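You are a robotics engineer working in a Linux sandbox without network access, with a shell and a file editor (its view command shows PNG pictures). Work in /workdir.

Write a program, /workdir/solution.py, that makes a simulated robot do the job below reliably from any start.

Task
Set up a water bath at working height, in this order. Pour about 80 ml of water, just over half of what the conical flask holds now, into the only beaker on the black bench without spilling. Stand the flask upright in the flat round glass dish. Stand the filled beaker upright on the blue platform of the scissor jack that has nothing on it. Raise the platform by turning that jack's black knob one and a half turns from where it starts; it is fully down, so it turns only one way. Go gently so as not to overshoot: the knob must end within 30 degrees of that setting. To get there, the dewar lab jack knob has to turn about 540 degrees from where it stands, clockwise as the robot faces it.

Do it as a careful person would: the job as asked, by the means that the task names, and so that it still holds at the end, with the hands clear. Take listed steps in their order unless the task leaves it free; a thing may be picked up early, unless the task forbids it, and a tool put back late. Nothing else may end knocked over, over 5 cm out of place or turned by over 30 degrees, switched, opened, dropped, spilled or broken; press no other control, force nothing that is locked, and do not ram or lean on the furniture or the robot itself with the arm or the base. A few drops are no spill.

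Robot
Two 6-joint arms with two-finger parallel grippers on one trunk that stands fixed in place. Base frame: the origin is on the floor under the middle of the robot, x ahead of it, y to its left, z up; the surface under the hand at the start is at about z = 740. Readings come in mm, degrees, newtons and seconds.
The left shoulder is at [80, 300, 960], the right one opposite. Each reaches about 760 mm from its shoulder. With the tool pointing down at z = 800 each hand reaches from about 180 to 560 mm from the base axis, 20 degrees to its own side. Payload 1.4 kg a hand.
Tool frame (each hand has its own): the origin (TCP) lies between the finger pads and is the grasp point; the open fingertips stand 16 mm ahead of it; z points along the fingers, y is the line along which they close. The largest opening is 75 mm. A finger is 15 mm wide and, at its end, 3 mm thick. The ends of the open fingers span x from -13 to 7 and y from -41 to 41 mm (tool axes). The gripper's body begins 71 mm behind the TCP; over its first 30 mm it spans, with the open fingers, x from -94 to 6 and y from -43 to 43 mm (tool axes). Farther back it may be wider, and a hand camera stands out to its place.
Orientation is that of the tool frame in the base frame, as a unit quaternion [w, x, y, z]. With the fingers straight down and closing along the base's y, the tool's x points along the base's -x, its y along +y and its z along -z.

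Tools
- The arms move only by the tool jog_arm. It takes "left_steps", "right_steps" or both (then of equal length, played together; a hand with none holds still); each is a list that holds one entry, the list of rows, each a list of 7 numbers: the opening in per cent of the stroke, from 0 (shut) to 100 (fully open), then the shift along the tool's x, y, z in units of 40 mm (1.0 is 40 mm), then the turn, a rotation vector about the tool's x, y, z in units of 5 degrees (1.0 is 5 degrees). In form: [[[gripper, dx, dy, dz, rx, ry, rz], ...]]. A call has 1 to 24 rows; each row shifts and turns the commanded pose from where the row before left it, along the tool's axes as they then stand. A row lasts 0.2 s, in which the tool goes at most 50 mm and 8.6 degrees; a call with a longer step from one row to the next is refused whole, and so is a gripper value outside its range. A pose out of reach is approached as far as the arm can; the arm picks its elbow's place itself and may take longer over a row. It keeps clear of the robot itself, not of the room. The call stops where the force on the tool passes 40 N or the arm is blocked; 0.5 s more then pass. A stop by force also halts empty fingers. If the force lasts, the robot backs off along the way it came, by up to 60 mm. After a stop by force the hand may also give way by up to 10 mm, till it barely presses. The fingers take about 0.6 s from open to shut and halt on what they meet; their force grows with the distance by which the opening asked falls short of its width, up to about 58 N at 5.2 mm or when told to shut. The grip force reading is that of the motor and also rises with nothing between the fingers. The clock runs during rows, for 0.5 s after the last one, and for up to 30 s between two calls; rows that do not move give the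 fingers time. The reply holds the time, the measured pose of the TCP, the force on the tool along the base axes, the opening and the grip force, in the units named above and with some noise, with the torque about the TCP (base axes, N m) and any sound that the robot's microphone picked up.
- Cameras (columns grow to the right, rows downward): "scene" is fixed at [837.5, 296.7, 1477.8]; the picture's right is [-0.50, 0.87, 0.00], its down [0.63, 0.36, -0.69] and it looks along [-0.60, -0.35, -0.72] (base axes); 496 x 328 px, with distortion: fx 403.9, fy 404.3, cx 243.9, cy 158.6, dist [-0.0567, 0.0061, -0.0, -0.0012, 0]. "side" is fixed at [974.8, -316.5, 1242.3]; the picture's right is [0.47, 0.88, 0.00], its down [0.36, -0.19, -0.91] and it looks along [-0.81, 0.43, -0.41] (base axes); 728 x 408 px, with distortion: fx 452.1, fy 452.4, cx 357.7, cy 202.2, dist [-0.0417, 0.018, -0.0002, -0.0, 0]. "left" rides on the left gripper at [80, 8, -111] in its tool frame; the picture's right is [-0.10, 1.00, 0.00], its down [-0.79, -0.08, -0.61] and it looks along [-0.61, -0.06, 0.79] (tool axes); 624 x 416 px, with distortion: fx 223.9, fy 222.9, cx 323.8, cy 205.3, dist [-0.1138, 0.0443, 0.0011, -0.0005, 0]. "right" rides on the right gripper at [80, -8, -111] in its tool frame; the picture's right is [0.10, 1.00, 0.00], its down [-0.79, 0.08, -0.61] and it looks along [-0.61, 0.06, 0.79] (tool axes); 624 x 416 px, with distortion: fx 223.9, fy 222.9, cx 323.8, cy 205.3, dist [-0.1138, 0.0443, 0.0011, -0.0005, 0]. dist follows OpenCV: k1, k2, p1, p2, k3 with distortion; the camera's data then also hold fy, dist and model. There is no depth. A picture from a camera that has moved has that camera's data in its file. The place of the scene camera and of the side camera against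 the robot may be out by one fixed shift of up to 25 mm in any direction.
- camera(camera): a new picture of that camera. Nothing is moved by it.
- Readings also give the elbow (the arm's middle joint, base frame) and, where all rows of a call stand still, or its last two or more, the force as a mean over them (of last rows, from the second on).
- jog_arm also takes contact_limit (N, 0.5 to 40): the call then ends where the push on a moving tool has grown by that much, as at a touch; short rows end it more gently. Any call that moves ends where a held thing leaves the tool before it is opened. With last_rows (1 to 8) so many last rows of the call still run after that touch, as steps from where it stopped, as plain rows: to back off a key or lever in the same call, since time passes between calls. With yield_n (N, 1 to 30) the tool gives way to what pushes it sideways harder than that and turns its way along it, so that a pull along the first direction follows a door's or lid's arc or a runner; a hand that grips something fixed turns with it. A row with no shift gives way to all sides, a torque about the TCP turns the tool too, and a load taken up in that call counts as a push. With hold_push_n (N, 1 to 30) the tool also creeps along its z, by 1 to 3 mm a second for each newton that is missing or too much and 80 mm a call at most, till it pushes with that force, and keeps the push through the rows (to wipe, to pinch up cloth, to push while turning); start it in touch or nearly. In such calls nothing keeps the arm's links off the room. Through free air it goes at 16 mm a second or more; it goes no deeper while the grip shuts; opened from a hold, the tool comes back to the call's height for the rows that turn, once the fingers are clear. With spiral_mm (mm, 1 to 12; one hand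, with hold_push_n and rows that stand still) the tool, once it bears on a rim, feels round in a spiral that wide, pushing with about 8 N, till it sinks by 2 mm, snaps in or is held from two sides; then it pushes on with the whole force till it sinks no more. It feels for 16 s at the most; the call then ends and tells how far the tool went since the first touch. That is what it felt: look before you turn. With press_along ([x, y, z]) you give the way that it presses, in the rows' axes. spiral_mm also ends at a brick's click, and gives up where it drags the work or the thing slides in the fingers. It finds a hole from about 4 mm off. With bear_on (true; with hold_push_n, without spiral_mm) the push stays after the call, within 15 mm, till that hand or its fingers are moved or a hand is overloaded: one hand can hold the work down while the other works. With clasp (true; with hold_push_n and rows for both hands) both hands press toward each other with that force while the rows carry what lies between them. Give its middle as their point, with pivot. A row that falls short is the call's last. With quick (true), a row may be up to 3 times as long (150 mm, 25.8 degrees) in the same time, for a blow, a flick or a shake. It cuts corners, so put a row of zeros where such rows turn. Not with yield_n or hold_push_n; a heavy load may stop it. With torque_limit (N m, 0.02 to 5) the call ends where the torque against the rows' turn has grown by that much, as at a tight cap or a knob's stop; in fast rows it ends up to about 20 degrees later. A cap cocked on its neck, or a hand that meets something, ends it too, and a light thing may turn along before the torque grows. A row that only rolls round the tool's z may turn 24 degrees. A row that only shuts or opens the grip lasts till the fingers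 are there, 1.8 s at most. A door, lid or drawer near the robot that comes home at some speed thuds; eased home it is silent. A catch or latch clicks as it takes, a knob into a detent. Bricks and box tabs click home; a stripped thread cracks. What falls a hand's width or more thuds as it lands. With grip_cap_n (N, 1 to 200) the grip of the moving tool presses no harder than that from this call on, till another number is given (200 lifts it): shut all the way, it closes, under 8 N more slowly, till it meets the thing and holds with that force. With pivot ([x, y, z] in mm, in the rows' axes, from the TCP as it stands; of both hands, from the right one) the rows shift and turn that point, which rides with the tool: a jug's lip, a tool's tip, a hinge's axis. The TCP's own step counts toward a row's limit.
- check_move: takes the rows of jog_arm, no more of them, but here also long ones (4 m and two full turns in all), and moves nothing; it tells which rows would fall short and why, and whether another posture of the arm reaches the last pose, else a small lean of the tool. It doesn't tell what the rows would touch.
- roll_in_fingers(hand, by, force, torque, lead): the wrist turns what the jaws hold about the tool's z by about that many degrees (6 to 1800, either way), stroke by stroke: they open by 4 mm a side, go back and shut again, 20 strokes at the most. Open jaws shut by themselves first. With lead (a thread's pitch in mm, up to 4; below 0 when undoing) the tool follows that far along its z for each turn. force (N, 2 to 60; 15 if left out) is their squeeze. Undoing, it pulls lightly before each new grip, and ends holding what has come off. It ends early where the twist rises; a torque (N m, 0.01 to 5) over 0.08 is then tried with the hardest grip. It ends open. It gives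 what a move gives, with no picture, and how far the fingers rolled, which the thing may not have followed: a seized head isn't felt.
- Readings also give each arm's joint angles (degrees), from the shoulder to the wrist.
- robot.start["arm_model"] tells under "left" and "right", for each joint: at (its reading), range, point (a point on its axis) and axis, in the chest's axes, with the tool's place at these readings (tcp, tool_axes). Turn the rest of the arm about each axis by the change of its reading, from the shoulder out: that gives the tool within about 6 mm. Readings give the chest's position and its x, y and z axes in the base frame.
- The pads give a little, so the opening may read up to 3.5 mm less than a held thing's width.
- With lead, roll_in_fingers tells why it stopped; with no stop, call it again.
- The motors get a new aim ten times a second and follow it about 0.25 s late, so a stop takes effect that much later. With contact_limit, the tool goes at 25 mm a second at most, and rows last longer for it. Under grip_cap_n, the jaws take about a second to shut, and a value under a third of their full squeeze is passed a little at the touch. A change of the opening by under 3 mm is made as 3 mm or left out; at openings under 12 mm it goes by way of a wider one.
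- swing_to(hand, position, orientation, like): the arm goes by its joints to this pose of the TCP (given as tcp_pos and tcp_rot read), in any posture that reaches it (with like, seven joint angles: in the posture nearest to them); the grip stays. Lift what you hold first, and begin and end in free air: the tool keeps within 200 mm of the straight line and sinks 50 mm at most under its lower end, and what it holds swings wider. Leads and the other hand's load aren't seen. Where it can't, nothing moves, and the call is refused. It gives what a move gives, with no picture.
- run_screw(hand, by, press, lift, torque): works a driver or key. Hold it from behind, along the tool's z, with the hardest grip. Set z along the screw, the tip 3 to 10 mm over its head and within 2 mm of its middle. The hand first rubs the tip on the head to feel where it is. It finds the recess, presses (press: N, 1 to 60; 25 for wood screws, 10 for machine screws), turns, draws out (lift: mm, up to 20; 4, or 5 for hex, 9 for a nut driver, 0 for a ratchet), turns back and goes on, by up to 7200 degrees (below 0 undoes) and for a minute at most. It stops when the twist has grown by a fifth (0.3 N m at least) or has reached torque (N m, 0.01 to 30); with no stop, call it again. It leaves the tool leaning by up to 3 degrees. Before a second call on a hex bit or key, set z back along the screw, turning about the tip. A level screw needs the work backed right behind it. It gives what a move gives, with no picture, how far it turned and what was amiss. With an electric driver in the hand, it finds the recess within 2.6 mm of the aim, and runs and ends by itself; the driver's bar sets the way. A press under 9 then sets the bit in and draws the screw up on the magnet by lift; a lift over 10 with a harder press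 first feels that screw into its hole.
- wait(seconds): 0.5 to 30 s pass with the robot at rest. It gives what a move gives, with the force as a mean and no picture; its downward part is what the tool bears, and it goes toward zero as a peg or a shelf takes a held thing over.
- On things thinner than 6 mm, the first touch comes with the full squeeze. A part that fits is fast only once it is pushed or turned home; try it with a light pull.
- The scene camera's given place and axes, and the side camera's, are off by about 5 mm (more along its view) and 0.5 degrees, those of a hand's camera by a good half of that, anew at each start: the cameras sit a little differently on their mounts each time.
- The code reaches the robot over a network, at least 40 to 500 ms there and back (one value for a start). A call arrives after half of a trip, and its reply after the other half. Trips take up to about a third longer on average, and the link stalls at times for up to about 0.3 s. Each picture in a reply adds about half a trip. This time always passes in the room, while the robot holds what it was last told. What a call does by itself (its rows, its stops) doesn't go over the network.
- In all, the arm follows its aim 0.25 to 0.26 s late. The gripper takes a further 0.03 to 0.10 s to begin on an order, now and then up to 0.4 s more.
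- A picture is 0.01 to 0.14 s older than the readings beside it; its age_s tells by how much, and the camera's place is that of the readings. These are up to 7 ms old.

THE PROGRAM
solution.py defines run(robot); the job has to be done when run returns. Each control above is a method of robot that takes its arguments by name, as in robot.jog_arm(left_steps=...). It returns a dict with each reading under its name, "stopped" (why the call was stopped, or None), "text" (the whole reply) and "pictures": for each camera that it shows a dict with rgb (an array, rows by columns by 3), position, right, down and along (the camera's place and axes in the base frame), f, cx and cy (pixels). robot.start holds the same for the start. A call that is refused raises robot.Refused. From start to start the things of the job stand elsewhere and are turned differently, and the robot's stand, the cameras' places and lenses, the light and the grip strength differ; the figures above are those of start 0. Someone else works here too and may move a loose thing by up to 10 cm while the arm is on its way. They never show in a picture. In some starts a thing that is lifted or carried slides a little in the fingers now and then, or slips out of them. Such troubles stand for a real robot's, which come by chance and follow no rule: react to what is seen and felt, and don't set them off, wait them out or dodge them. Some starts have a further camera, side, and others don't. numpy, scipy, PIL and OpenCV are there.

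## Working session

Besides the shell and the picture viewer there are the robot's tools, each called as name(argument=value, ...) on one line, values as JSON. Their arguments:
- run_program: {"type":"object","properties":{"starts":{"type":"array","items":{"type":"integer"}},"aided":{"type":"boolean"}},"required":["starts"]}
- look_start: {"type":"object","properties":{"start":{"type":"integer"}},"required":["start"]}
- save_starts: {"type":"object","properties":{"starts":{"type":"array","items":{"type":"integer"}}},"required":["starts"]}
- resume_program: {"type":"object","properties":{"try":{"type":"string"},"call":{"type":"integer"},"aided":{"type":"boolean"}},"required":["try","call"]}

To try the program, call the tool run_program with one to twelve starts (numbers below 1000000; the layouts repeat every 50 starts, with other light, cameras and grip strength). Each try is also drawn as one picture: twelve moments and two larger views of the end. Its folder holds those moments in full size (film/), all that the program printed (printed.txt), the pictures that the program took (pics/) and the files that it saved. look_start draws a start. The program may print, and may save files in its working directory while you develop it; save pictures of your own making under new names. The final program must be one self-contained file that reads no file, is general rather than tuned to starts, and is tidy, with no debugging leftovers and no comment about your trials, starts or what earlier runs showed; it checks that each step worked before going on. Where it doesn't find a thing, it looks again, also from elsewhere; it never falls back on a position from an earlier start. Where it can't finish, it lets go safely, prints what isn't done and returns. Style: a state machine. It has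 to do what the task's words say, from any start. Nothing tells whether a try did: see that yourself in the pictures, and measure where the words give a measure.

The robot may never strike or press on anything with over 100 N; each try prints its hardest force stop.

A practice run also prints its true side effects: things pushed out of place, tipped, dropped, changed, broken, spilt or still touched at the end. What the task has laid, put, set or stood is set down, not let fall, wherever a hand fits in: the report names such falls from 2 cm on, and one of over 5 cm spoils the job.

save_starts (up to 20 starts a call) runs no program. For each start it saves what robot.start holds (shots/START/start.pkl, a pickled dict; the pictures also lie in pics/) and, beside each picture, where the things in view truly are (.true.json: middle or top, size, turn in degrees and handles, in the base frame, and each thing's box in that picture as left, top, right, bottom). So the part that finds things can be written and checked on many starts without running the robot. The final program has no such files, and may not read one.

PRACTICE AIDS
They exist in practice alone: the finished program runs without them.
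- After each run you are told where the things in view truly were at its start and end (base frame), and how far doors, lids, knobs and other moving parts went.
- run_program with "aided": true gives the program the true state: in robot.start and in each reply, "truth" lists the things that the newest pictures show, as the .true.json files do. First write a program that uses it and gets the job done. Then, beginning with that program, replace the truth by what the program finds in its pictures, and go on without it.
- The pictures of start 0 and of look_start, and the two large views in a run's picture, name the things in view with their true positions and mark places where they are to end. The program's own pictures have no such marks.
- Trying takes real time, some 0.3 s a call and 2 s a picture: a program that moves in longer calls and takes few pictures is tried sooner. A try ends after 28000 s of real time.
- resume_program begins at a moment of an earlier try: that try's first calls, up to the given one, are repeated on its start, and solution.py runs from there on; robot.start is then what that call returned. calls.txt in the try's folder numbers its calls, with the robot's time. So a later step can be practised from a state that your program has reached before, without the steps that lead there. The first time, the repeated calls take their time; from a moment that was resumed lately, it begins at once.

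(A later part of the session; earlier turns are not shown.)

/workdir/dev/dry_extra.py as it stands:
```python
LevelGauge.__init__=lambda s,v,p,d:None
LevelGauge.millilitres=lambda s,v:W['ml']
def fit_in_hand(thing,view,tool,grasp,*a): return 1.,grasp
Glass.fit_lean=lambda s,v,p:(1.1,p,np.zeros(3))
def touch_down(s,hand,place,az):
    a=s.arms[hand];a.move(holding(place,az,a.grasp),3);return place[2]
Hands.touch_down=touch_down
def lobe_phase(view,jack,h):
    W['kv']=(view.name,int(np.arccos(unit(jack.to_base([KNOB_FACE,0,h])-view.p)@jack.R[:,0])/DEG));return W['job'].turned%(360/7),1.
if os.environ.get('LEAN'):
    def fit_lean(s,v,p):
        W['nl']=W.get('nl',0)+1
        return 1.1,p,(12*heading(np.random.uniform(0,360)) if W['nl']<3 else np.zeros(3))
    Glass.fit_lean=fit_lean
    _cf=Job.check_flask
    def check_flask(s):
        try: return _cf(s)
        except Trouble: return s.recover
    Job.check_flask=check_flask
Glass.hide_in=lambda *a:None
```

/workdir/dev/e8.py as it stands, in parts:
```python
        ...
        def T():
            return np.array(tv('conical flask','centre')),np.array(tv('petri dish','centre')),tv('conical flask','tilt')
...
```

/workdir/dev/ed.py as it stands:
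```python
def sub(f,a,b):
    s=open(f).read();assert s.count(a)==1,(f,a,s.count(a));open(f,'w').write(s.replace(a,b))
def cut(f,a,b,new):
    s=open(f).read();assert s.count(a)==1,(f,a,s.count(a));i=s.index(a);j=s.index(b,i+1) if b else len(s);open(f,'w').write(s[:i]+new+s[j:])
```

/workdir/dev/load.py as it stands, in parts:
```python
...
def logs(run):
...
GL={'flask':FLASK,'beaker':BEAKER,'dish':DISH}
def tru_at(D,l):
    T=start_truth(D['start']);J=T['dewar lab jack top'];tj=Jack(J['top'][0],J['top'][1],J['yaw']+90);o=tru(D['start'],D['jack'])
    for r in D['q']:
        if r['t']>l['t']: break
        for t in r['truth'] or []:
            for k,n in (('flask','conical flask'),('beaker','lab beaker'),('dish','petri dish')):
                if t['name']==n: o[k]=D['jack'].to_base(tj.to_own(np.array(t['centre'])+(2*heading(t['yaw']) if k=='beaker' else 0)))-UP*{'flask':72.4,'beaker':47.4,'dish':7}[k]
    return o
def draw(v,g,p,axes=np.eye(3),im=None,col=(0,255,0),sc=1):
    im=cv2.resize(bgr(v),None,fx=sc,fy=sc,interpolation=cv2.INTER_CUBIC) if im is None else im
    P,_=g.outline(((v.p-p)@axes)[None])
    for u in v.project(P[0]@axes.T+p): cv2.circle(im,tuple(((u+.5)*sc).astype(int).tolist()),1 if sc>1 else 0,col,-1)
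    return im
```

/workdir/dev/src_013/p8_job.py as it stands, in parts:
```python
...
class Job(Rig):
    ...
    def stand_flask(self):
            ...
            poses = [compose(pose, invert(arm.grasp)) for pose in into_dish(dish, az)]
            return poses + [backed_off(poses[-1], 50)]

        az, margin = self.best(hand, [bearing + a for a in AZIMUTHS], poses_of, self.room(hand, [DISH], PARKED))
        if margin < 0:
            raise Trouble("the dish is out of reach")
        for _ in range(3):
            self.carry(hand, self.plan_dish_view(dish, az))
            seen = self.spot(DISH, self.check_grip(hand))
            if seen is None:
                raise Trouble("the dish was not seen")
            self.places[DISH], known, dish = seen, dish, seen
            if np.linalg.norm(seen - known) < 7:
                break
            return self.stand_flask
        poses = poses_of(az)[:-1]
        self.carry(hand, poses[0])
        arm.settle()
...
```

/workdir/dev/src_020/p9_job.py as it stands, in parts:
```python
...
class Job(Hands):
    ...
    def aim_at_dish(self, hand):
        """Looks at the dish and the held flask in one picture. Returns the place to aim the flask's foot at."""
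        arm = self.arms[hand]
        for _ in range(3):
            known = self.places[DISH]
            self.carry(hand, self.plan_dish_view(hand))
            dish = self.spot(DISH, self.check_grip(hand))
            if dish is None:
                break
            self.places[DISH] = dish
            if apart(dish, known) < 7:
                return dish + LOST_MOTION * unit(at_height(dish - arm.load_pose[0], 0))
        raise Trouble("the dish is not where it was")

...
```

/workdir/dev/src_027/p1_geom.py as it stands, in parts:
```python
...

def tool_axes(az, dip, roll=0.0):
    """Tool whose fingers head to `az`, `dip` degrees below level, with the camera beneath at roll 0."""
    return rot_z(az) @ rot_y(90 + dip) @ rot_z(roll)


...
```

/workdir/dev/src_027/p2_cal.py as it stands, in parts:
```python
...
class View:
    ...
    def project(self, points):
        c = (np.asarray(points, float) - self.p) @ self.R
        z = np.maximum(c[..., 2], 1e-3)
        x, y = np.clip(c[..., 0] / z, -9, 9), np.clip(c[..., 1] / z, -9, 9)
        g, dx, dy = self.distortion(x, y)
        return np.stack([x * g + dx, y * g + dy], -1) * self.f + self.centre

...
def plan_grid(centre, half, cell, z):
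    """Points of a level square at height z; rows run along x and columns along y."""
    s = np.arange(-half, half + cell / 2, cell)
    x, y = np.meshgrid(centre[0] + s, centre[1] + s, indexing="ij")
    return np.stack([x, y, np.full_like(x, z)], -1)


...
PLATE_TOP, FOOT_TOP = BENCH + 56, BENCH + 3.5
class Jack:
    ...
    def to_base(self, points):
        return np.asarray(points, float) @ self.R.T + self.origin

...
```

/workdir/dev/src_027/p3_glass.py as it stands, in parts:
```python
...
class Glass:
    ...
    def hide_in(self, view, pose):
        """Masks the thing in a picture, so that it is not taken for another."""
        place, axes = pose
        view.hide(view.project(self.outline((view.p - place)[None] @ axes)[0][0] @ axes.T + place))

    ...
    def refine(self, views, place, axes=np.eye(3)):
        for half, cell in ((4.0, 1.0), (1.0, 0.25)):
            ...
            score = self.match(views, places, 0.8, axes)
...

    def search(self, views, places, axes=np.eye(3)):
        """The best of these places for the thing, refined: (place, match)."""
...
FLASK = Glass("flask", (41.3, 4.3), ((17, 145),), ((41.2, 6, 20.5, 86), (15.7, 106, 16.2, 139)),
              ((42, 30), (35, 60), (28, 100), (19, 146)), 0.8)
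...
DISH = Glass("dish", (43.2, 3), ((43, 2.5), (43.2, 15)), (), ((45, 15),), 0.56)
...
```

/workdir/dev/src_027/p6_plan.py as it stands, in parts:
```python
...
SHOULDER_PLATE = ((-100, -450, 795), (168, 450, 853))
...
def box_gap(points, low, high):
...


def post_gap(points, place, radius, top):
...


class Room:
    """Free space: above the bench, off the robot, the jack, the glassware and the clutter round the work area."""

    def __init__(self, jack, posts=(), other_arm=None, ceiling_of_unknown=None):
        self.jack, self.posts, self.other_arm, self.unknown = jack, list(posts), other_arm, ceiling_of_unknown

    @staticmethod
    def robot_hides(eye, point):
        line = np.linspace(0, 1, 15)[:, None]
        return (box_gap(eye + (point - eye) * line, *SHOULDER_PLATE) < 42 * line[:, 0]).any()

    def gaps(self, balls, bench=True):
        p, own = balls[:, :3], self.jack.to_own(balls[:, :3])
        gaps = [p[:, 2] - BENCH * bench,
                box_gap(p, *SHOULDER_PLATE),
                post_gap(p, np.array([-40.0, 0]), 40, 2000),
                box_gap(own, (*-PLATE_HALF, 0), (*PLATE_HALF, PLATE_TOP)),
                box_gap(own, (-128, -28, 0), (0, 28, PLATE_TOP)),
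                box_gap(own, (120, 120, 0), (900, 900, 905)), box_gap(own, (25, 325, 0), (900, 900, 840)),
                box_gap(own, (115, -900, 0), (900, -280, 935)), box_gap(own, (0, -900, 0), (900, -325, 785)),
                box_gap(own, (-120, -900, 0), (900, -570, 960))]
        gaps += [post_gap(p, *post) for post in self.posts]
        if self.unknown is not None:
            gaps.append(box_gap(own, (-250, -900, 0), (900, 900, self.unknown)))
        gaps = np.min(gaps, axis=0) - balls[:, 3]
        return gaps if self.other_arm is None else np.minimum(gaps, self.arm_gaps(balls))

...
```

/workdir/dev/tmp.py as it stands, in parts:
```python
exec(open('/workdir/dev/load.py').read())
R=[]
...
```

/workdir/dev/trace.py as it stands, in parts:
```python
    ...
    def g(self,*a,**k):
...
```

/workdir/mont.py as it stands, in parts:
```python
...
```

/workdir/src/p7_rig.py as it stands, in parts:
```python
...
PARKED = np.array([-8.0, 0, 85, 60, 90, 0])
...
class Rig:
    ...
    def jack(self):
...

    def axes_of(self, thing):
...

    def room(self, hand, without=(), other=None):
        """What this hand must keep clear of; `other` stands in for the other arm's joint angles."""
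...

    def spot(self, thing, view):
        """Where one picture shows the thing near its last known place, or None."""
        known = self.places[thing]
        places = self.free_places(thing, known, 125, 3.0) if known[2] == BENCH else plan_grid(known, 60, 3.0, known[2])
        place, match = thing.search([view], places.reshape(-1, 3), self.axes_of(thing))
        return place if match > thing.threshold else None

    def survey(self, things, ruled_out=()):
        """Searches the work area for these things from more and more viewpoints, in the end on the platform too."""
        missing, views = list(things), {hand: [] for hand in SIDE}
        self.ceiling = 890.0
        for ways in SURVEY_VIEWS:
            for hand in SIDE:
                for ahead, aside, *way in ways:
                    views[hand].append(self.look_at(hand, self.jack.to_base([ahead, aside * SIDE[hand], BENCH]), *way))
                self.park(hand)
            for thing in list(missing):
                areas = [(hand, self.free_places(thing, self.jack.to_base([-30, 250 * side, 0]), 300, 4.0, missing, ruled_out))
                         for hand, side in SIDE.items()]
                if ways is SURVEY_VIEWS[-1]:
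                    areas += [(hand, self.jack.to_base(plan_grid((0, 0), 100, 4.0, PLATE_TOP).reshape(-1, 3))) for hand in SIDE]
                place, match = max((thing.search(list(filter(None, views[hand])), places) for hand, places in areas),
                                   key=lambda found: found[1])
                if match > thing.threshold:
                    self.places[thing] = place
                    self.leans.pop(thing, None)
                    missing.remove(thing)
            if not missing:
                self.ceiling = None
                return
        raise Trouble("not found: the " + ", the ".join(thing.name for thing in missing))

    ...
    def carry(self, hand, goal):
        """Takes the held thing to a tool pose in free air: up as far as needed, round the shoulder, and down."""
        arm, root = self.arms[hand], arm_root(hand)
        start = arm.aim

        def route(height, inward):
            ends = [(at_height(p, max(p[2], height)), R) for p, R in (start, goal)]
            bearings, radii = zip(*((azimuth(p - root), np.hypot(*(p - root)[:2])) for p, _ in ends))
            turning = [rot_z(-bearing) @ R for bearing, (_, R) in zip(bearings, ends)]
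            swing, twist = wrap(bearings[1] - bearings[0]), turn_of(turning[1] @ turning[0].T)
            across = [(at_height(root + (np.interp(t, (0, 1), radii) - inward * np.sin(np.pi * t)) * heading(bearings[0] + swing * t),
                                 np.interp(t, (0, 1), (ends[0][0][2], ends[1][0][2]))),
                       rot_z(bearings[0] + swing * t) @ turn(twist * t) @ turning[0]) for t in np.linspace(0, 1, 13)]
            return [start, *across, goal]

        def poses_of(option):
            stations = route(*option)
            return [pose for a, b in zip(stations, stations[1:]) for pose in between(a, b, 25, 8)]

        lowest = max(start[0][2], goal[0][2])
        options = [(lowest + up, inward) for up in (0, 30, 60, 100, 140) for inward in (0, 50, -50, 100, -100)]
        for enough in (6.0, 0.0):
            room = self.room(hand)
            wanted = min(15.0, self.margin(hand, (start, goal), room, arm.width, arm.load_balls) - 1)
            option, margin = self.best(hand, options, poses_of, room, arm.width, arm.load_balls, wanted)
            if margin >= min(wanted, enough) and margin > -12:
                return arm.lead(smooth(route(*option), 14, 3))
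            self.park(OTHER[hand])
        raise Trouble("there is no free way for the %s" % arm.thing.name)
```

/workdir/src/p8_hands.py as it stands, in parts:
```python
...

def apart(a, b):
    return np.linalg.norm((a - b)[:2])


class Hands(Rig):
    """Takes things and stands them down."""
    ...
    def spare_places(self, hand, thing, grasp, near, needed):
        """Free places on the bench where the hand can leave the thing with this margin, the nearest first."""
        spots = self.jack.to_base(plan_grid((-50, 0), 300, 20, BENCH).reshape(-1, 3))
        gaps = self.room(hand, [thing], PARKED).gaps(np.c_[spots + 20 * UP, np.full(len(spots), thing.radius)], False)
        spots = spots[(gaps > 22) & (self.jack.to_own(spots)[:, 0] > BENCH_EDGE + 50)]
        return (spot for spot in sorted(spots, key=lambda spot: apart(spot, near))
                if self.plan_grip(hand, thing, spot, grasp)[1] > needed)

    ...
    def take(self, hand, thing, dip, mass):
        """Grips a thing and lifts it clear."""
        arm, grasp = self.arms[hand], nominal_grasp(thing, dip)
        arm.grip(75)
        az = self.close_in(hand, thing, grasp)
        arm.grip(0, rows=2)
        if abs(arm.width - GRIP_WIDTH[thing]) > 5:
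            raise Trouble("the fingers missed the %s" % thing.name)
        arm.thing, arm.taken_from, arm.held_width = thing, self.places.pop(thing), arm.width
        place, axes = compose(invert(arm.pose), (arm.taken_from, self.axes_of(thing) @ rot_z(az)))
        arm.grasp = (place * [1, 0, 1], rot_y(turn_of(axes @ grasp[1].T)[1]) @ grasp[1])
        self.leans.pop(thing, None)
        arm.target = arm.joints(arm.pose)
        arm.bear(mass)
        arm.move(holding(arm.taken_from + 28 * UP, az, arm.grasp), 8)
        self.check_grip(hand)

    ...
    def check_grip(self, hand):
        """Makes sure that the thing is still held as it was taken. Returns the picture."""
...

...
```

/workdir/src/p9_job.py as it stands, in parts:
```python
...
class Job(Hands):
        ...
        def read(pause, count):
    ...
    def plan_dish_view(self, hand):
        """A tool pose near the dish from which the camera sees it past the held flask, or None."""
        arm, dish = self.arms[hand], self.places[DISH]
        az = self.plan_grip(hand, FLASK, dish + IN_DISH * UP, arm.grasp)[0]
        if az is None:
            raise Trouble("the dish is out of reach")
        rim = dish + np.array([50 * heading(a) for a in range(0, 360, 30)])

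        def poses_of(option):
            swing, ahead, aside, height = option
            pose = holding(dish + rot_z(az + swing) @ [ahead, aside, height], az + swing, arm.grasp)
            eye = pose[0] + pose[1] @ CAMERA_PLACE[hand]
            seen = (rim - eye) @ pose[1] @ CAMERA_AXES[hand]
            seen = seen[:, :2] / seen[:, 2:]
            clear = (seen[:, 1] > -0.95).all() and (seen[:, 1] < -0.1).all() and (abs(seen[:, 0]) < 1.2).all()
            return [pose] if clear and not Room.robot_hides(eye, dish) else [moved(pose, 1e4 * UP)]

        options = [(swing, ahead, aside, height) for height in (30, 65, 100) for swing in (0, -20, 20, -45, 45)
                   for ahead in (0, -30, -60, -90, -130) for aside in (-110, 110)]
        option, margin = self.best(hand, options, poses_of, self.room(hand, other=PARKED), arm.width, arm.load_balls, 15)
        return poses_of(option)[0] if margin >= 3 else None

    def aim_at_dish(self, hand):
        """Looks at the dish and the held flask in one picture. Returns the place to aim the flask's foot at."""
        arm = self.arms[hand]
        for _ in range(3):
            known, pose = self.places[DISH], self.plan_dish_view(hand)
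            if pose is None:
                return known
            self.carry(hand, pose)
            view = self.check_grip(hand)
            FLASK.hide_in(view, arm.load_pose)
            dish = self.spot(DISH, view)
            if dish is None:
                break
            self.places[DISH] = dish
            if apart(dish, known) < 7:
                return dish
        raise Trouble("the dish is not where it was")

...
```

run_program(starts=[131,105,102], aided=true)

```text
start 131: the program ran to its end; ended at 622 s after 429 calls; force stops 0; side effects: none; picture: runs/031_start131/film.png
truly, at the start (base frame, mm): conical flask middle [419.0, -253.0, 812.0], turned 15.0 degrees; lab beaker middle [590.0, 184.0, 787.0], turned 108.0 degrees; petri dish middle [221.0, -98.0, 747.0], turned 16.0 degrees; dewar lab jack top top [516.0, -92.0, 796.0], turned -135.0 degrees; dewar lab jack knob middle [448.0, -23.0, 768.0], turned to -0.0 degrees (shut 0.0, open 5040.0); soapy water tray middle [267.0, -409.0, 761.0], turned -135.0 degrees; ultrasonic cleaner start key middle [467.0, -457.0, 815.0], slid to -0.0 (shut 0.0, open 2.0); foam pad middle [409.0, -528.0, 882.0]; slit foam collar middle [409.0, -532.0, 907.0]; ultrasonic cleaner lid middle [400.0, -536.0, 867.0], turned to -0.0 degrees (shut 0.0, open 100.0); ultrasonic cleaner middle [408.0, -541.0, 802.0], turned -136.0 degrees; spare lead plug middle [513.0, -453.0, 748.0], turned -135.0 degrees; dewar lab jack platform middle [516.0, -92.0, 793.0], slid to -0.0 (shut 0.0, open 126.0); dewar lab jack upper outer arm middle [539.0, -114.0, 779.0], turned to -0.0 degrees (shut -2.0, open 62.0); dewar lab jack upper inner arm middle [494.0, -70.0, 779.0], turned to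 -0.0 degrees (shut -2.0, open 62.0); dewar lab jack lower outer arm middle [547.0, -123.0, 764.0], turned to -0.0 degrees (shut -2.0, open 62.0)
truly, at the end (base frame, mm): conical flask middle [218.0, -109.0, 824.0], turned 10.0 degrees; lab beaker middle [590.0, 184.0, 787.0], turned 108.0 degrees; petri dish middle [219.0, -110.0, 747.0], turned 8.0 degrees; dewar lab jack top top [516.0, -92.0, 796.0], turned -135.0 degrees; dewar lab jack knob middle [448.0, -23.0, 768.0], turned to -0.0 degrees (shut 0.0, open 5040.0); slit foam collar middle [409.0, -532.0, 907.0]; foam pad middle [409.0, -528.0, 882.0]; ultrasonic cleaner lid middle [400.0, -536.0, 867.0], turned to -0.0 degrees (shut 0.0, open 100.0); ultrasonic cleaner start key middle [467.0, -457.0, 815.0], slid to -0.0 (shut 0.0, open 2.0); ultrasonic cleaner middle [408.0, -541.0, 802.0], turned -136.0 degrees; soapy water tray middle [267.0, -409.0, 761.0], turned -135.0 degrees; spare lead plug middle [513.0, -453.0, 748.0], turned -135.0 degrees; lower rod holder bolt middle [556.0, -699.0, 1075.0], turned to 0.0 degrees (shut 0.0, open 360.0); method sheet middle [593.0, -375.0, 740.0], its own corners [[568.0, -219.0, 740.0], [438.0, -346.0, 740.0], [617.0, -530.0, 740.0], [748.0, -404.0, 740.0]], 100% lying open; lower rod holder middle [530.0, -725.0, 1078.0], slid to 0.0 (shut 0.0, open 170.0); dewar lab jack platform middle [516.0, -92.0, 793.0], slid to -0.0 (shut 0.0, open 126.0)
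truly, parts that move: dewar lab jack knob turns from 0 (shut) to 5040 (open) degrees: -0 at the start, -0 to -0 on the way, -0 at the end; ultrasonic cleaner start key slides from 0 (shut) to 2 (open) mm: -0 at the start, -0 to -0 on the way, -0 at the end; ultrasonic cleaner lid turns from 0 (shut) to 100 (open) degrees: -0 at the start, -0 to -0 on the way, -0 at the end; dewar lab jack platform slides from 0 (shut) to 126 (open) mm: -0 at the start, -0 to -0 on the way, -0 at the end; dewar lab jack upper outer arm turns from -2 (shut) to 62 (open) degrees: -0 at the start, -0 to -0 on the way, -0 at the end; dewar lab jack upper inner arm turns from -2 (shut) to 62 (open) degrees: -0 at the start, -0 to -0 on the way, -0 at the end; dewar lab jack lower outer arm turns from -2 (shut) to 62 (open) degrees: -0 at the start, -0 to -0 on the way, -0 at the end; dewar lab jack lower inner arm turns from -2 (shut) to 62 (open) degrees: -0 at the start, -0 to -0 on the way, -0 at the end
(0, 0) t 92.2 flask-dish [ 0.  1. 77.] tilt 2 dish moved [ 3. -1.]
the flask has slid in the fingers [0. 0. 0.]
(-3, 0) t 281.9 flask-dish [ 1. -1. 77.] tilt 4 dish moved [-6. -5.]
not found: the dish [0. 0. 0.]
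(0, -3) t 567.0 flask-dish [-1.  1. 77.] tilt 2 dish moved [-2. -6.]

start 105: the program ran to its end; ended at 662 s after 509 calls; force stops 0; side effects: none; picture: runs/031_start105/film.png
truly, at the start (base frame, mm): conical flask middle [480.0, -227.0, 812.0], turned -93.0 degrees; lab beaker middle [373.0, 280.0, 787.0], turned -162.0 degrees; petri dish middle [272.0, -323.0, 747.0], turned 167.0 degrees; dewar lab jack top top [480.0, 0.0, 796.0], turned -90.0 degrees; dewar lab jack knob middle [383.0, 0.0, 768.0], turned to -0.0 degrees (shut 0.0, open 5040.0); lid middle [540.0, 360.0, 829.0], turned -90.0 degrees; silica sand jar middle [540.0, 360.0, 786.0], turned -90.0 degrees; lid middle [540.0, 440.0, 829.0], turned -90.0 degrees; soapy water tray middle [528.0, -400.0, 761.0], turned -90.0 degrees; silica gel jar middle [540.0, 440.0, 786.0], turned -90.0 degrees; wiping cloth middle [357.0, 478.0, 741.0], its own corners [[234.0, 604.0, 741.0], [230.0, 365.0, 741.0], [471.0, 358.0, 741.0], [476.0, 597.0, 741.0]], 100% lying open; front organiser lid middle [647.0, 277.0, 896.0], turned to -0.0 degrees (shut 0.0, open 100.0); second organiser lid middle [704.0, 277.0, 896.0], turned to -0.0 degrees (shut 0.0, open 100.0); ultrasonic cleaner start key middle [704.0, -293.0, 815.0], slid to -0.0 (shut 0.0, open 2.0); dewar lab jack thrust collar middle [390.0, 0.0, 768.0], slid to -0.0 (shut -2.0, open 70.0); dewar lab jack platform middle [480.0, 0.0, 793.0], slid to -0.0 (shut 0.0, open 126.0)
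truly, at the end (base frame, mm): conical flask middle [267.0, -322.0, 824.0], turned 179.0 degrees; lab beaker middle [373.0, 280.0, 787.0], turned -162.0 degrees; petri dish middle [267.0, -322.0, 747.0], turned 167.0 degrees; dewar lab jack top top [480.0, 0.0, 796.0], turned -90.0 degrees; dewar lab jack knob middle [383.0, 0.0, 768.0], turned to -0.0 degrees (shut 0.0, open 5040.0); lid middle [540.0, 360.0, 829.0], turned -90.0 degrees; lid middle [540.0, 440.0, 829.0], turned -90.0 degrees; front organiser lid middle [647.0, 277.0, 896.0], turned to -0.0 degrees (shut 0.0, open 100.0); silica sand jar middle [540.0, 360.0, 786.0], turned -90.0 degrees; silica gel jar middle [540.0, 440.0, 786.0], turned -90.0 degrees; slit foam collar middle [715.0, -386.0, 907.0]; soapy water tray middle [528.0, -400.0, 761.0], turned -90.0 degrees; second organiser lid middle [704.0, 277.0, 896.0], turned to -0.0 degrees (shut 0.0, open 100.0); foam pad middle [712.0, -384.0, 882.0]; ultrasonic cleaner lid middle [712.0, -396.0, 867.0], turned to -0.0 degrees (shut 0.0, open 100.0); wiping cloth middle [357.0, 478.0, 741.0], its own corners [[234.0, 604.0, 741.0], [230.0, 365.0, 741.0], [471.0, 358.0, 741.0], [476.0, 597.0, 741.0]], 100% lying open
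truly, parts that move: dewar lab jack knob turns from 0 (shut) to 5040 (open) degrees: -0 at the start, -0 to -0 on the way, -0 at the end; front organiser lid turns from 0 (shut) to 100 (open) degrees: -0 at the start, -0 to -0 on the way, -0 at the end; second organiser lid turns from 0 (shut) to 100 (open) degrees: -0 at the start, -0 to -0 on the way, -0 at the end; ultrasonic cleaner start key slides from 0 (shut) to 2 (open) mm: -0 at the start, -0 to -0 on the way, -0 at the end; dewar lab jack thrust collar slides from -2 (shut) to 70 (open) mm: -0 at the start, -0 to -0 on the way, -0 at the end; dewar lab jack platform slides from 0 (shut) to 126 (open) mm: -0 at the start, -0 to -0 on the way, -0 at the end; dewar lab jack lower inner arm turns from -2 (shut) to 62 (open) degrees: -0 at the start, -0 to -0 on the way, -0 at the end; dewar lab jack upper outer arm turns from -2 (shut) to 62 (open) degrees: -0 at the start, -0 to -0 on the way, -0 at the end
(0, 0) t 96.5 flask-dish [ 1. -1. 77.] tilt 2 dish moved [-2. -2.]
(0, 3) t 221.1 flask-dish [ 0.  0. 77.] tilt 0 dish moved [-1.  2.]
(-3, 0) t 340.0 flask-dish [ 1.  1. 77.] tilt 1 dish moved [-3. -2.]
(3, 0) t 468.2 flask-dish [ 0.  0. 77.] tilt 1 dish moved [3. 0.]
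(0, -3) t 596.3 flask-dish [ 0.  0. 77.] tilt 1 dish moved [-2. -2.]

start 102: the program ran to its end; ended at 682 s after 491 calls; force stops 0; side effects: none; picture: runs/031_start102/film.png
truly, at the start (base frame, mm): conical flask middle [608.0, -241.0, 812.0], turned 26.0 degrees; lab beaker middle [411.0, 176.0, 787.0], turned 62.0 degrees; petri dish middle [446.0, -226.0, 747.0], turned -30.0 degrees; dewar lab jack top top [580.0, 0.0, 796.0], turned -90.0 degrees; dewar lab jack knob middle [483.0, 0.0, 768.0], turned to -0.0 degrees (shut 0.0, open 5040.0); wiping cloth middle [457.0, 478.0, 741.0], its own corners [[334.0, 604.0, 741.0], [330.0, 365.0, 741.0], [571.0, 358.0, 741.0], [576.0, 597.0, 741.0]], 100% lying open; lid middle [640.0, 360.0, 829.0], turned -90.0 degrees; silica sand jar middle [640.0, 360.0, 786.0], turned -90.0 degrees; soapy water tray middle [628.0, -400.0, 761.0], turned -90.0 degrees; lid middle [640.0, 440.0, 829.0], turned -90.0 degrees; lab thermometer middle [360.0, -550.0, 745.0], turned -90.0 degrees; silica gel jar middle [640.0, 440.0, 786.0], turned -90.0 degrees; dewar lab jack thrust collar middle [490.0, 0.0, 768.0], slid to -0.0 (shut -2.0, open 70.0); marker pen middle [430.0, -600.0, 749.0], turned -90.0 degrees; dewar lab jack lower inner arm middle [536.0, 0.0, 764.0], turned to -0.0 degrees (shut -2.0, open 62.0); dewar lab jack upper inner arm middle [548.0, 0.0, 779.0], turned to -0.0 degrees (shut -2.0, open 62.0)
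truly, at the end (base frame, mm): conical flask middle [452.0, -230.0, 824.0], turned 26.0 degrees; lab beaker middle [411.0, 176.0, 787.0], turned 62.0 degrees; petri dish middle [453.0, -230.0, 747.0], turned -36.0 degrees; dewar lab jack top top [580.0, 0.0, 796.0], turned -90.0 degrees; dewar lab jack knob middle [483.0, 0.0, 768.0], turned to -0.0 degrees (shut 0.0, open 5040.0); lid middle [640.0, 360.0, 829.0], turned -90.0 degrees; wiping cloth middle [457.0, 478.0, 741.0], its own corners [[334.0, 604.0, 741.0], [330.0, 365.0, 741.0], [571.0, 358.0, 741.0], [576.0, 597.0, 741.0]], 100% lying open; silica sand jar middle [640.0, 360.0, 786.0], turned -90.0 degrees; soapy water tray middle [628.0, -400.0, 761.0], turned -90.0 degrees; front organiser lid middle [747.0, 277.0, 896.0], turned to -0.0 degrees (shut 0.0, open 100.0); lab thermometer middle [360.0, -550.0, 745.0], turned -90.0 degrees; silica gel jar middle [640.0, 440.0, 786.0], turned -90.0 degrees; marker pen middle [430.0, -600.0, 749.0], turned -90.0 degrees; slit foam collar middle [815.0, -386.0, 907.0]; foam pad middle [812.0, -384.0, 882.0]; second organiser lid middle [804.0, 277.0, 896.0], turned to -0.0 degrees (shut 0.0, open 100.0)
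truly, parts that move: dewar lab jack knob turns from 0 (shut) to 5040 (open) degrees: -0 at the start, -0 to -0 on the way, -0 at the end; dewar lab jack thrust collar slides from -2 (shut) to 70 (open) mm: -0 at the start, -0 to -0 on the way, -0 at the end; dewar lab jack lower inner arm turns from -2 (shut) to 62 (open) degrees: -0 at the start, -0 to -0 on the way, -0 at the end; dewar lab jack upper inner arm turns from -2 (shut) to 62 (open) degrees: -0 at the start, -0 to -0 on the way, -0 at the end; front organiser lid turns from 0 (shut) to 100 (open) degrees: -0 at the start, -0 to -0 on the way, -0 at the end; dewar lab jack platform slides from 0 (shut) to 126 (open) mm: -0 at the start, -0 to -0 on the way, -0 at the end; dewar lab jack upper outer arm turns from -2 (shut) to 62 (open) degrees: -0 at the start, -0 to -0 on the way, -0 at the end; dewar lab jack lower outer arm turns from -2 (shut) to 62 (open) degrees: -0 at the start, -0 to -0 on the way, -0 at the end
(0, 0) t 104.1 flask-dish [ 0.  1. 77.] tilt 0 dish moved [-0. -2.]
(0, 3) t 234.6 flask-dish [ 0.  0. 77.] tilt 1 dish moved [0. 2.]
(-3, 0) t 363.0 flask-dish [-0. -1. 77.] tilt 2 dish moved [-1.  0.]
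(3, 0) t 488.5 flask-dish [-1.  0. 77.] tilt 2 dish moved [ 4. -2.]
(0, -3) t 622.5 flask-dish [-1.  0. 77.] tilt 2 dish moved [ 3. -5.]
```

```bash
cd /workdir; cp -r src dev/src_031; grep -v FIT runs/031_start131/trace.txt | sed -n '28,75p' | cut -c1-200
```

```text
  193 spot ['dish'] -> [218.36 -98.06 740.  ] 
193 locate ['dish', 'right'] -> [218.36 -98.06 740.  ] 
    198 spot ['flask'] -> [ 295.   -182.08  740.  ] 
  213 check_grip !! Trouble('the flask has slid in the fingers')
213 take !! Trouble('the flask has slid in the fingers')
  214 free_hand ['left'] -> None 
        219 touch_down ['right'] -> 744.1124252703764 
      219 lower ['right'] -> True 
      225 let_go ['right'] -> None [('conical', [298.0, -183.0, 812.0], 0), ('lab bea', [590.0, 184.0, 787.0], 0), ('petri d', [224.0, -98.0, 747.0], 0)]
    225 stand ['right'] -> None 
  225 free_hand ['right'] -> None 
  253 survey [] -> None {'beaker': [588.9, 181.4, 740.0], 'dish': [220.0, -99.8, 740.0], 'flask': [294.3, -185.1, 740.0]}
253 recover [] -> next_step 
    262 spot ['flask'] -> [ 294.76 -184.32  740.  ] 
  276 check_grip ['right'] ->  [(36.0, np.float64(54.7))]
276 take ['right', 'flask', 55] -> None [(36.0, np.float64(54.7))]
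  282 check_grip ['right'] ->  [(36.0, np.float64(54.7))]
  282 spot ['dish'] -> [223.01 -97.82 740.  ] 
282 aim_at_dish ['right'] -> [223.01 -97.82 740.  ] 
  287 check_grip ['right'] ->  [(36.0, np.float64(54.7))]
  287 spot ['dish'] -> None 
  295 touch_down ['right'] -> 768.9895459648486 
  325 let_go ['right'] -> None [('conical', [221.0, -106.0, 824.0], 4), ('lab bea', [590.0, 184.0, 787.0], 0), ('petri d', [220.0, -105.0, 747.0], 0)]
325 seat_flask ['right'] -> None 
334 LEAN m 1.13 [ 213.83 -103.8   751.5 ] [2. 4. 0.] true 4
339 check_flask [] -> step_done 
    345 spot ['flask'] -> None 
      349 spot ['flask'] -> [ 215.08 -105.3   751.5 ] 
      352 spot ['flask'] -> [ 214.83 -105.8   751.5 ] 
    352 locate ['flask', 'right'] -> [ 214.83 -105.8   751.5 ] 
    357 spot ['flask'] -> None 
      361 spot ['flask'] -> [ 216.58 -105.05  751.5 ] 
    361 locate ['flask', 'right'] -> [ 216.58 -105.05  751.5 ] 
  377 check_grip ['right'] ->  [(36.4, np.float64(54.9))]
377 take ['right', 'flask', 55] -> None [(36.4, np.float64(54.9))]
      392 touch_down ['right'] -> 740.5342682216195 
    392 lower ['right'] -> True 
    398 let_go ['right'] -> None [('conical', [238.0, -209.0, 812.0], 0), ('lab bea', [590.0, 184.0, 787.0], 0), ('petri d', [219.0, -104.0, 747.0], 0)]
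  398 stand ['right'] -> None 
398 put_flask_back [] -> next_step 
  402 spot ['dish'] -> [ 215.08 -105.05  740.  ] 
  406 spot ['dish'] -> [ 267.08 -109.55  740.  ] 
  410 spot ['dish'] -> [277.83 -31.8  740.  ] 
  435 survey [] -> None {'beaker': [588.9, 181.4, 740.0], 'dish': [213.1, -105.0, 740.0], 'flask': [236.8, -211.5, 740.0]}
  441 spot ['dish'] -> [ 300.62 -104.78  740.  ] 
  443 spot ['dish'] -> [ 227.12 -129.03  740.  ] 
  448 spot ['dish'] -> [ 216.12 -106.78  740.  ] 
  492 survey !! Trouble('not found: the dish')
```

```bash
cd /workdir; cat > dev/sp.py <<'EOF'
# sp.py RUN thing t0 t1 : pictures with true place (green) and best match (red)
exec(open('/workdir/dev/load.py').read())
D=logs(sys.argv[1]);k=sys.argv[2];g=GL[k];t0,t1=map(float,sys.argv[3:5]);ims=[]
for l in D['views']:
    if t0<=l['t']<=t1 and ('survey' not in l['tag'] or len(sys.argv)>5):
        v=l['v'];T=tru_at(D,l)[k];p,m=g.search([v],plan_grid(T,125,3.,T[2]).reshape(-1,3));pt,mt=g.refine([v],T)
        im=draw(v,g,p,col=(0,0,255));u=v.project(T).astype(int);cv2.drawMarker(im,tuple(u.tolist()),(0,255,0))
        cv2.putText(im,'%.0f %s best %.2f true %.2f'%(l['t'],l['tag'][-14:],m,mt),(10,400),0,.6,(0,255,255),2);ims.append(im);print(l['t'],l['tag'],p-T,m,pt-T,mt)
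while len(ims)%2: ims.append(0*ims[0])
cv2.imwrite('v/s.png',np.vstack([np.hstack(ims[i:i+2]) for i in range(0,len(ims),2)]))
EOF
python3 dev/sp.py 031_start131 dish 400 450
```

```text
402.1 locate [-1.5 -2.   0. ] 0.9133790767640527 [-1.5 -2.   0. ] 0.9133790767640527
405.5 locate [50.75 -6.5   0.  ] 0.6025057855017155 [-3.5 -1.5  0. ] 0.5536846483968553
409.9 locate [  19.25 -107.5     0.  ] 0.9302068636582498 [-0.25 -2.75  0.  ] 0.4834906094738692
440.6 locate [84.   -1.75  0.  ] 0.7631516922226286 [-5. -2.  0.] 0.7388257276380147
443.4 locate [ 10.5 -26.    0. ] 0.6623111613928846 [-1.75  2.25  0.  ] 0.5068143025714406
447.6 locate [  20. -108.    0.] 0.9995129327529327 [-0.25 -3.75  0.  ] 0.8353099872491114
```

View /workdir/v/s.png

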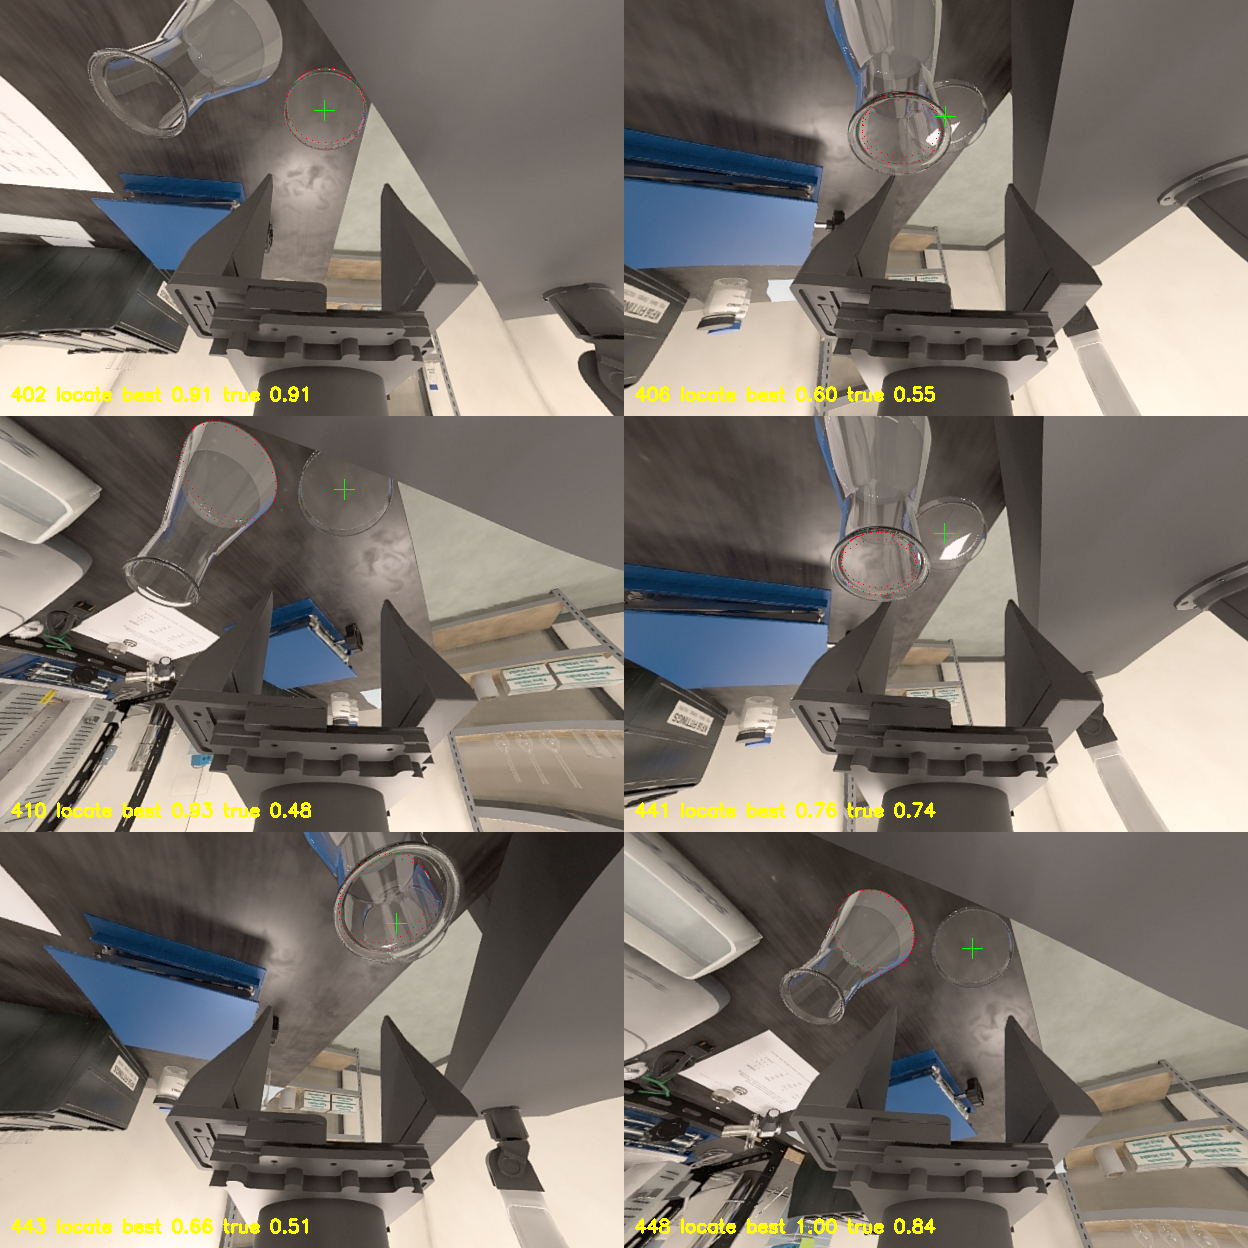

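```bash
cd /workdir; grep -n "robot_hides\|hide_in" src/*.py; cat dev/dry.py
```

```text
src/p3_glass.py:33:    def hide_in(self, view, pose):
src/p6_plan.py:51:    def robot_hides(eye, point):
src/p7_rig.py:79:            if joint_margin(q) > 5 and room.clearance(self.arms[hand], q) > 15 and not room.robot_hides(eye, point):
src/p9_job.py:334:            return [pose] if clear and not Room.robot_hides(eye, dish) else [moved(pose, 1e4 * UP)]
src/p9_job.py:350:            FLASK.hide_in(view, arm.load_pose)
src/p9_job.py:364:        FLASK.hide_in(view, arm.load_pose)
"""Offline dry run of the state machine: ideal arms, ideal perception."""
exec(open('/workdir/dev/load.py').read())
import traceback
class FakeRobot:
    class Refused(Exception): pass
    def __init__(s):
        s.start={}
        for h in SIDE:
            s.start.update({h+'_tcp_rot':[0,0,1,0],h+'_tcp_pos':[395,300*SIDE[h],886],h+'_joint angles':[0,26.7,0,93,60.3,90,0],h+'_grip_width':75,h+'_contact_force':[0,0,0]})
    def wait(s,seconds): W['t']+=seconds
W={}
class FakeView:
    def __init__(s,arm):
        p,R=arm.pose;s.name=arm.hand;s.p=p+R@CAMERA_PLACE[arm.hand];s.R=R@CAMERA_AXES[arm.hand]
def audit(arm,q):
    job=W['job'];posts=[(p,r-(3 if t is BEAKER else 0),p[2]+top) for t,p in W['at'].items() if t is not arm.thing and t not in W['skip'] for r,top in t.posts]
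    o=job.arms[OTHER[arm.hand]]
    b=arm_balls(arm,q,arm.width)
    room=Room(job.jack,posts);gi=10+room.gaps(b[10:]).argmin();g=room.gaps(b[10:]).min();ga=Room(job.jack,other_arm=arm_balls(o,o.q,o.width)).arm_gaps(b).min()+15
    for k,v in(('body',g),('arms',ga),('joint',joint_margin(q))):
        if v<W['min'].get(k,(99,))[0]: W['min'][k]=(round(v),sys._getframe(3).f_code.co_name+'<'+sys._getframe(4).f_code.co_name+'<'+W['state']+(' b%d %s'%(gi,job.jack.to_own(b[gi,:3]).round()) if k=='body' else ''))
def follow(s,path,**o):
    for q in path:
        if len(path)>1: audit(s,q)
        s.target=q
    s.q=s.target;s.reading=s.command=forward(s.hand,s.q);W['t']+=.2*len(path)+.9
    if s.thing is FLASK:
        t=np.arccos(min(1,s.load_pose[1][2,2]))/DEG;W['ml']=max(W['ml'],W['fill']-np.interp(t,(76,79,82,85,88,91,97),(197,166,134,103,74,47,10)))
Arm.follow_joints=follow
def send(s,c,**o):
    W['t']+=.2*len(c)+.9;s.q=s.target;s.reading=forward(s.hand,s.q);s.width=s.opening*.75
    if s.opening==0:
        near=[t for t,p in W['at'].items() if np.linalg.norm((p-s.pose[0])[:2])<32 and t in GRIP_WIDTH]
        s.width=GRIP_WIDTH[s.thing or near[0]] if s.thing or near else 15
Arm._send=send
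def look(s,spread=0): W['t']+=1.9;W['looks']+=1;return FakeView(s)
Arm.look=Arm.glance=look
def find_jack(s): s.calibration.jack=W['jack']
Rig.find_jack=find_jack
def search(s,views,places,axes=None):
    p=W['at'][s];ok=len(places) and np.linalg.norm(places-p,axis=1).min()<6
    return (p.copy(),1.0) if ok else (p,0.)
Glass.search=search
Glass.refine=lambda s,v,p,a=None:(W['at'][s].copy(),1.)
_let=Job.let_go
def let_go(s,hand,*a):
    t=s.arms[hand].thing;W['at'][t]=a[0];W['n_'+t.name]=W.get('n_'+t.name,0)+1;return _let(s,hand,*a)
Job.let_go=let_go
exec(open('/workdir/dev/dry_extra.py').read())
def layout(s):
    T=start_truth(s);J=T['dewar lab jack top'];j=Jack(J['top'][0],J['top'][1],J['yaw']+90);return j,tru(s,j)
def dry(s,jitter=0,seed=0):
    j,P=layout(s);rng=np.random.default_rng(seed*100+s)
    W.clear();W.update(jack=j,at={GL[k]:p for k,p in P.items()},t=0,looks=0,ml=0,fill=145,min={},skip=(),state='',note=[])
    job=W['job']=Job(FakeRobot())
    if jitter:
        job.calibration.jack=j;job.places=dict(W['at']);t=list(GL.values())[rng.integers(3)]
        c=job.free_places(t,W['at'][t],100,5);d=np.linalg.norm(c-W['at'][t],axis=1)
        room=Room(j,[(p,o.radius,800) for o,p in W['at'].items() if o is not t]);g=room.gaps(np.c_[c+6*UP,0*d],False)
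        c=c[(d>50)&(d<100)&(g>t.radius+jitter)&(j.to_own(c)[:,0]>BENCH_EDGE+t.radius-20)]
        if len(c): W['at'][t]=c[rng.integers(len(c))];W['note'].append((t.name,j.to_own(W['at'][t])[:2].round().tolist()))
        job.places={}
    for h in SIDE: job.calibration.errors[h][:6]=rng.normal(0,1,6)*Calibration.SPREAD[:6]*(seed>0)
    state=job.prepare;t0=time.time();seq=[]
    try:
        while state and len(seq)<35: W['state']=state.__name__;seq.append(W['state']);state=state()
        r='ok' if state is None else 'LOOP'
    except Trouble as e: r='FAIL %s: %s @%s'%(W['state'],e,'/'.join(f.name for f in traceback.extract_tb(e.__traceback__)[2:]))
    return '%d %s t=%.0f cpu=%.0f looks=%d ml=%.0f moves=%s %s %s'%(s,r,W['t'],time.time()-t0,W['looks'],W['ml'],W.get('n_beaker',0),W['min'],W['note']+[W.get('kv')])
if __name__=='__main__':
    from multiprocessing import Pool
    S=eval(sys.argv[1]);jit=int(sys.argv[2]) if len(sys.argv)>2 else 0;seed=int(sys.argv[3]) if len(sys.argv)>3 else 0
    with Pool(2) as p:
        R=p.starmap(dry,[(s,jit,seed) for s in S],1)
    import re
    for r in R:
        if len(S)<6 or ' ok ' not in r or min(map(int,re.findall(r"\((-?\d+), '",r)))<0: print(r)
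    print('ok',sum(' ok ' in r for r in R),'of',len(R),'moved',[r.split()[0] for r in R if 'moves=1' not in r],'knob views',sorted(int(a) for r in R for a in re.findall(r"t', (\d+)\)\]",r)),'cpu max',max(int(re.search('cpu=(\\d+)',r)[1]) for r in R),'t max',max(int(re.search(' t=(\\d+)',r)[1]) for r in R))
```

```bash
cd /workdir; cat > /tmp/ed1.py <<'EOF'
exec(open('/workdir/dev/ed.py').read())
G='/workdir/src/p1_geom.py';P='/workdir/src/p6_plan.py';H='/workdir/src/p8_hands.py';J='/workdir/src/p9_job.py';R='/workdir/src/p7_rig.py'
sub(H,'''def apart(a, b):
    return np.linalg.norm((a - b)[:2])


''','')
sub(G,'''def tool_axes(''','''def apart(a, b):
    return np.linalg.norm((a - b)[:2])


def tool_axes(''')
cut(P,"    @staticmethod\n    def robot_hides","    def gaps(",'''    def hides(self, eye, point):
        """Whether the robot's body, or a tall thing that stands elsewhere, is in the way of a look at a point."""
        share = np.linspace(0, 1, 15)
        line = eye + (point - eye) * share[:, None]
        tall = [post for post in self.posts if apart(post[0], point) > 75 and post[2] > point[2] + 50]
        return (np.min([box_gap(line, *SHOULDER_PLATE)] + [post_gap(line, *post) for post in tall], axis=0) < 42 * share).any()

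''')
sub(R,"room.robot_hides(","room.hides(")
sub(J,"not Room.robot_hides(eye, dish)","not room.hides(eye, dish)")
sub(J,"""        arm, dish = self.arms[hand], self.places[DISH]
""","""        arm, dish, room = self.arms[hand], self.places[DISH], self.room(hand, other=PARKED)
""")
sub(J,"poses_of, self.room(hand, other=PARKED), arm.width","poses_of, room, arm.width")
sub(J,"""            view = self.check_grip(hand)
            FLASK.hide_in(view, arm.load_pose)
            dish = self.spot(DISH, view)
""","""            dish = self.spot(DISH, self.check_grip(hand))
""")
sub(J,"""        view = self.check_grip(hand)
        FLASK.hide_in(view, arm.load_pose)
        seen = self.spot(DISH, view)
""","""        seen = self.spot(DISH, self.check_grip(hand))
""")
sub(J,'''foot at."""
        arm = self.arms[hand]
''','''foot at."""
''')
sub(R,'''    def spot(self, thing, view):''','''    def search(self, thing, views, places):
        """The best of these places for a thing, and its match. Taller glassware is masked, as its rings mislead."""
        poses = {other: (place, self.axes_of(other)) for other, place in self.places.items()}
        poses.update({arm.thing: arm.load_pose for arm in self.arms.values() if arm.thing is not None})
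        views = [copy.copy(view) for view in views if view is not None]
        for view, other in itertools.product(views, poses):
            if other.height > thing.height:
                other.hide_in(view, poses[other])
        return thing.search(views, places.reshape(-1, 3), self.axes_of(thing))

    def spot(self, thing, view):''')
sub(R,"thing.search([view], places.reshape(-1, 3), self.axes_of(thing))\n        return place if","self.search(thing, [view], places)\n        return place if")
sub(R,"""                place, match = max((thing.search(list(filter(None, views[hand])), places) for hand, places in areas),
                                   key=lambda found: found[1])
""","""                self.leans.pop(thing, None)
                place, match = max((self.search(thing, views[hand], places) for hand, places in areas), key=lambda found: found[1])
""")
sub(R,"""                    self.leans.pop(thing, None)
                    missing.remove""","""                    missing.remove""")
sub(R,"self.jack.to_base(plan_grid((0, 0), 100, 4.0, PLATE_TOP).reshape(-1, 3))","self.jack.to_base(plan_grid((0, 0), 100, 4.0, PLATE_TOP))")
sub(H,"(gaps > 22)","(gaps > 30)")
EOF
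python3 /tmp/ed1.py; ./build.sh log; OMP_NUM_THREADS=1 python3 dev/dry.py 'range(50)' 2>&1 | tail -5; LEAN=1 OMP_NUM_THREADS=1 python3 dev/dry.py 'range(50)' 15 1 2>&1 | tail -5; cat dev/log.py
```

```text
ok 50 of 50 moved ['0', '3', '5', '6', '7', '8', '13', '15', '19', '20', '23', '26', '27', '28', '31', '32', '33', '35', '38', '41', '42', '43', '46', '48', '49'] knob views [28, 28, 28, 28, 28, 28, 28, 28, 28, 28, 28, 28, 28, 28, 28, 28, 28, 28, 28, 28, 28, 28, 28, 28, 28, 28, 28, 28, 28, 28, 28, 28, 28, 28, 28, 28, 28, 28, 28, 28, 28, 28, 28, 28, 28, 28, 34, 34, 34, 34] cpu max 5 t max 820
ok 50 of 50 moved ['0', '3', '5', '6', '7', '8', '9', '10', '13', '15', '18', '19', '20', '23', '26', '27', '28', '30', '31', '32', '33', '35', '38', '41', '42', '43', '46', '48', '49'] knob views [28, 28, 28, 28, 28, 28, 28, 28, 28, 28, 28, 28, 28, 28, 28, 28, 28, 28, 28, 28, 28, 28, 28, 28, 28, 28, 28, 28, 28, 28, 28, 28, 28, 28, 28, 28, 28, 28, 28, 28, 28, 28, 28, 28, 28, 28, 34, 34, 34, 34] cpu max 6 t max 1155
def run(robot):
    job=JOB[0]=Job(Spy(robot))
    try: job.run()
    finally: finish(job)
```

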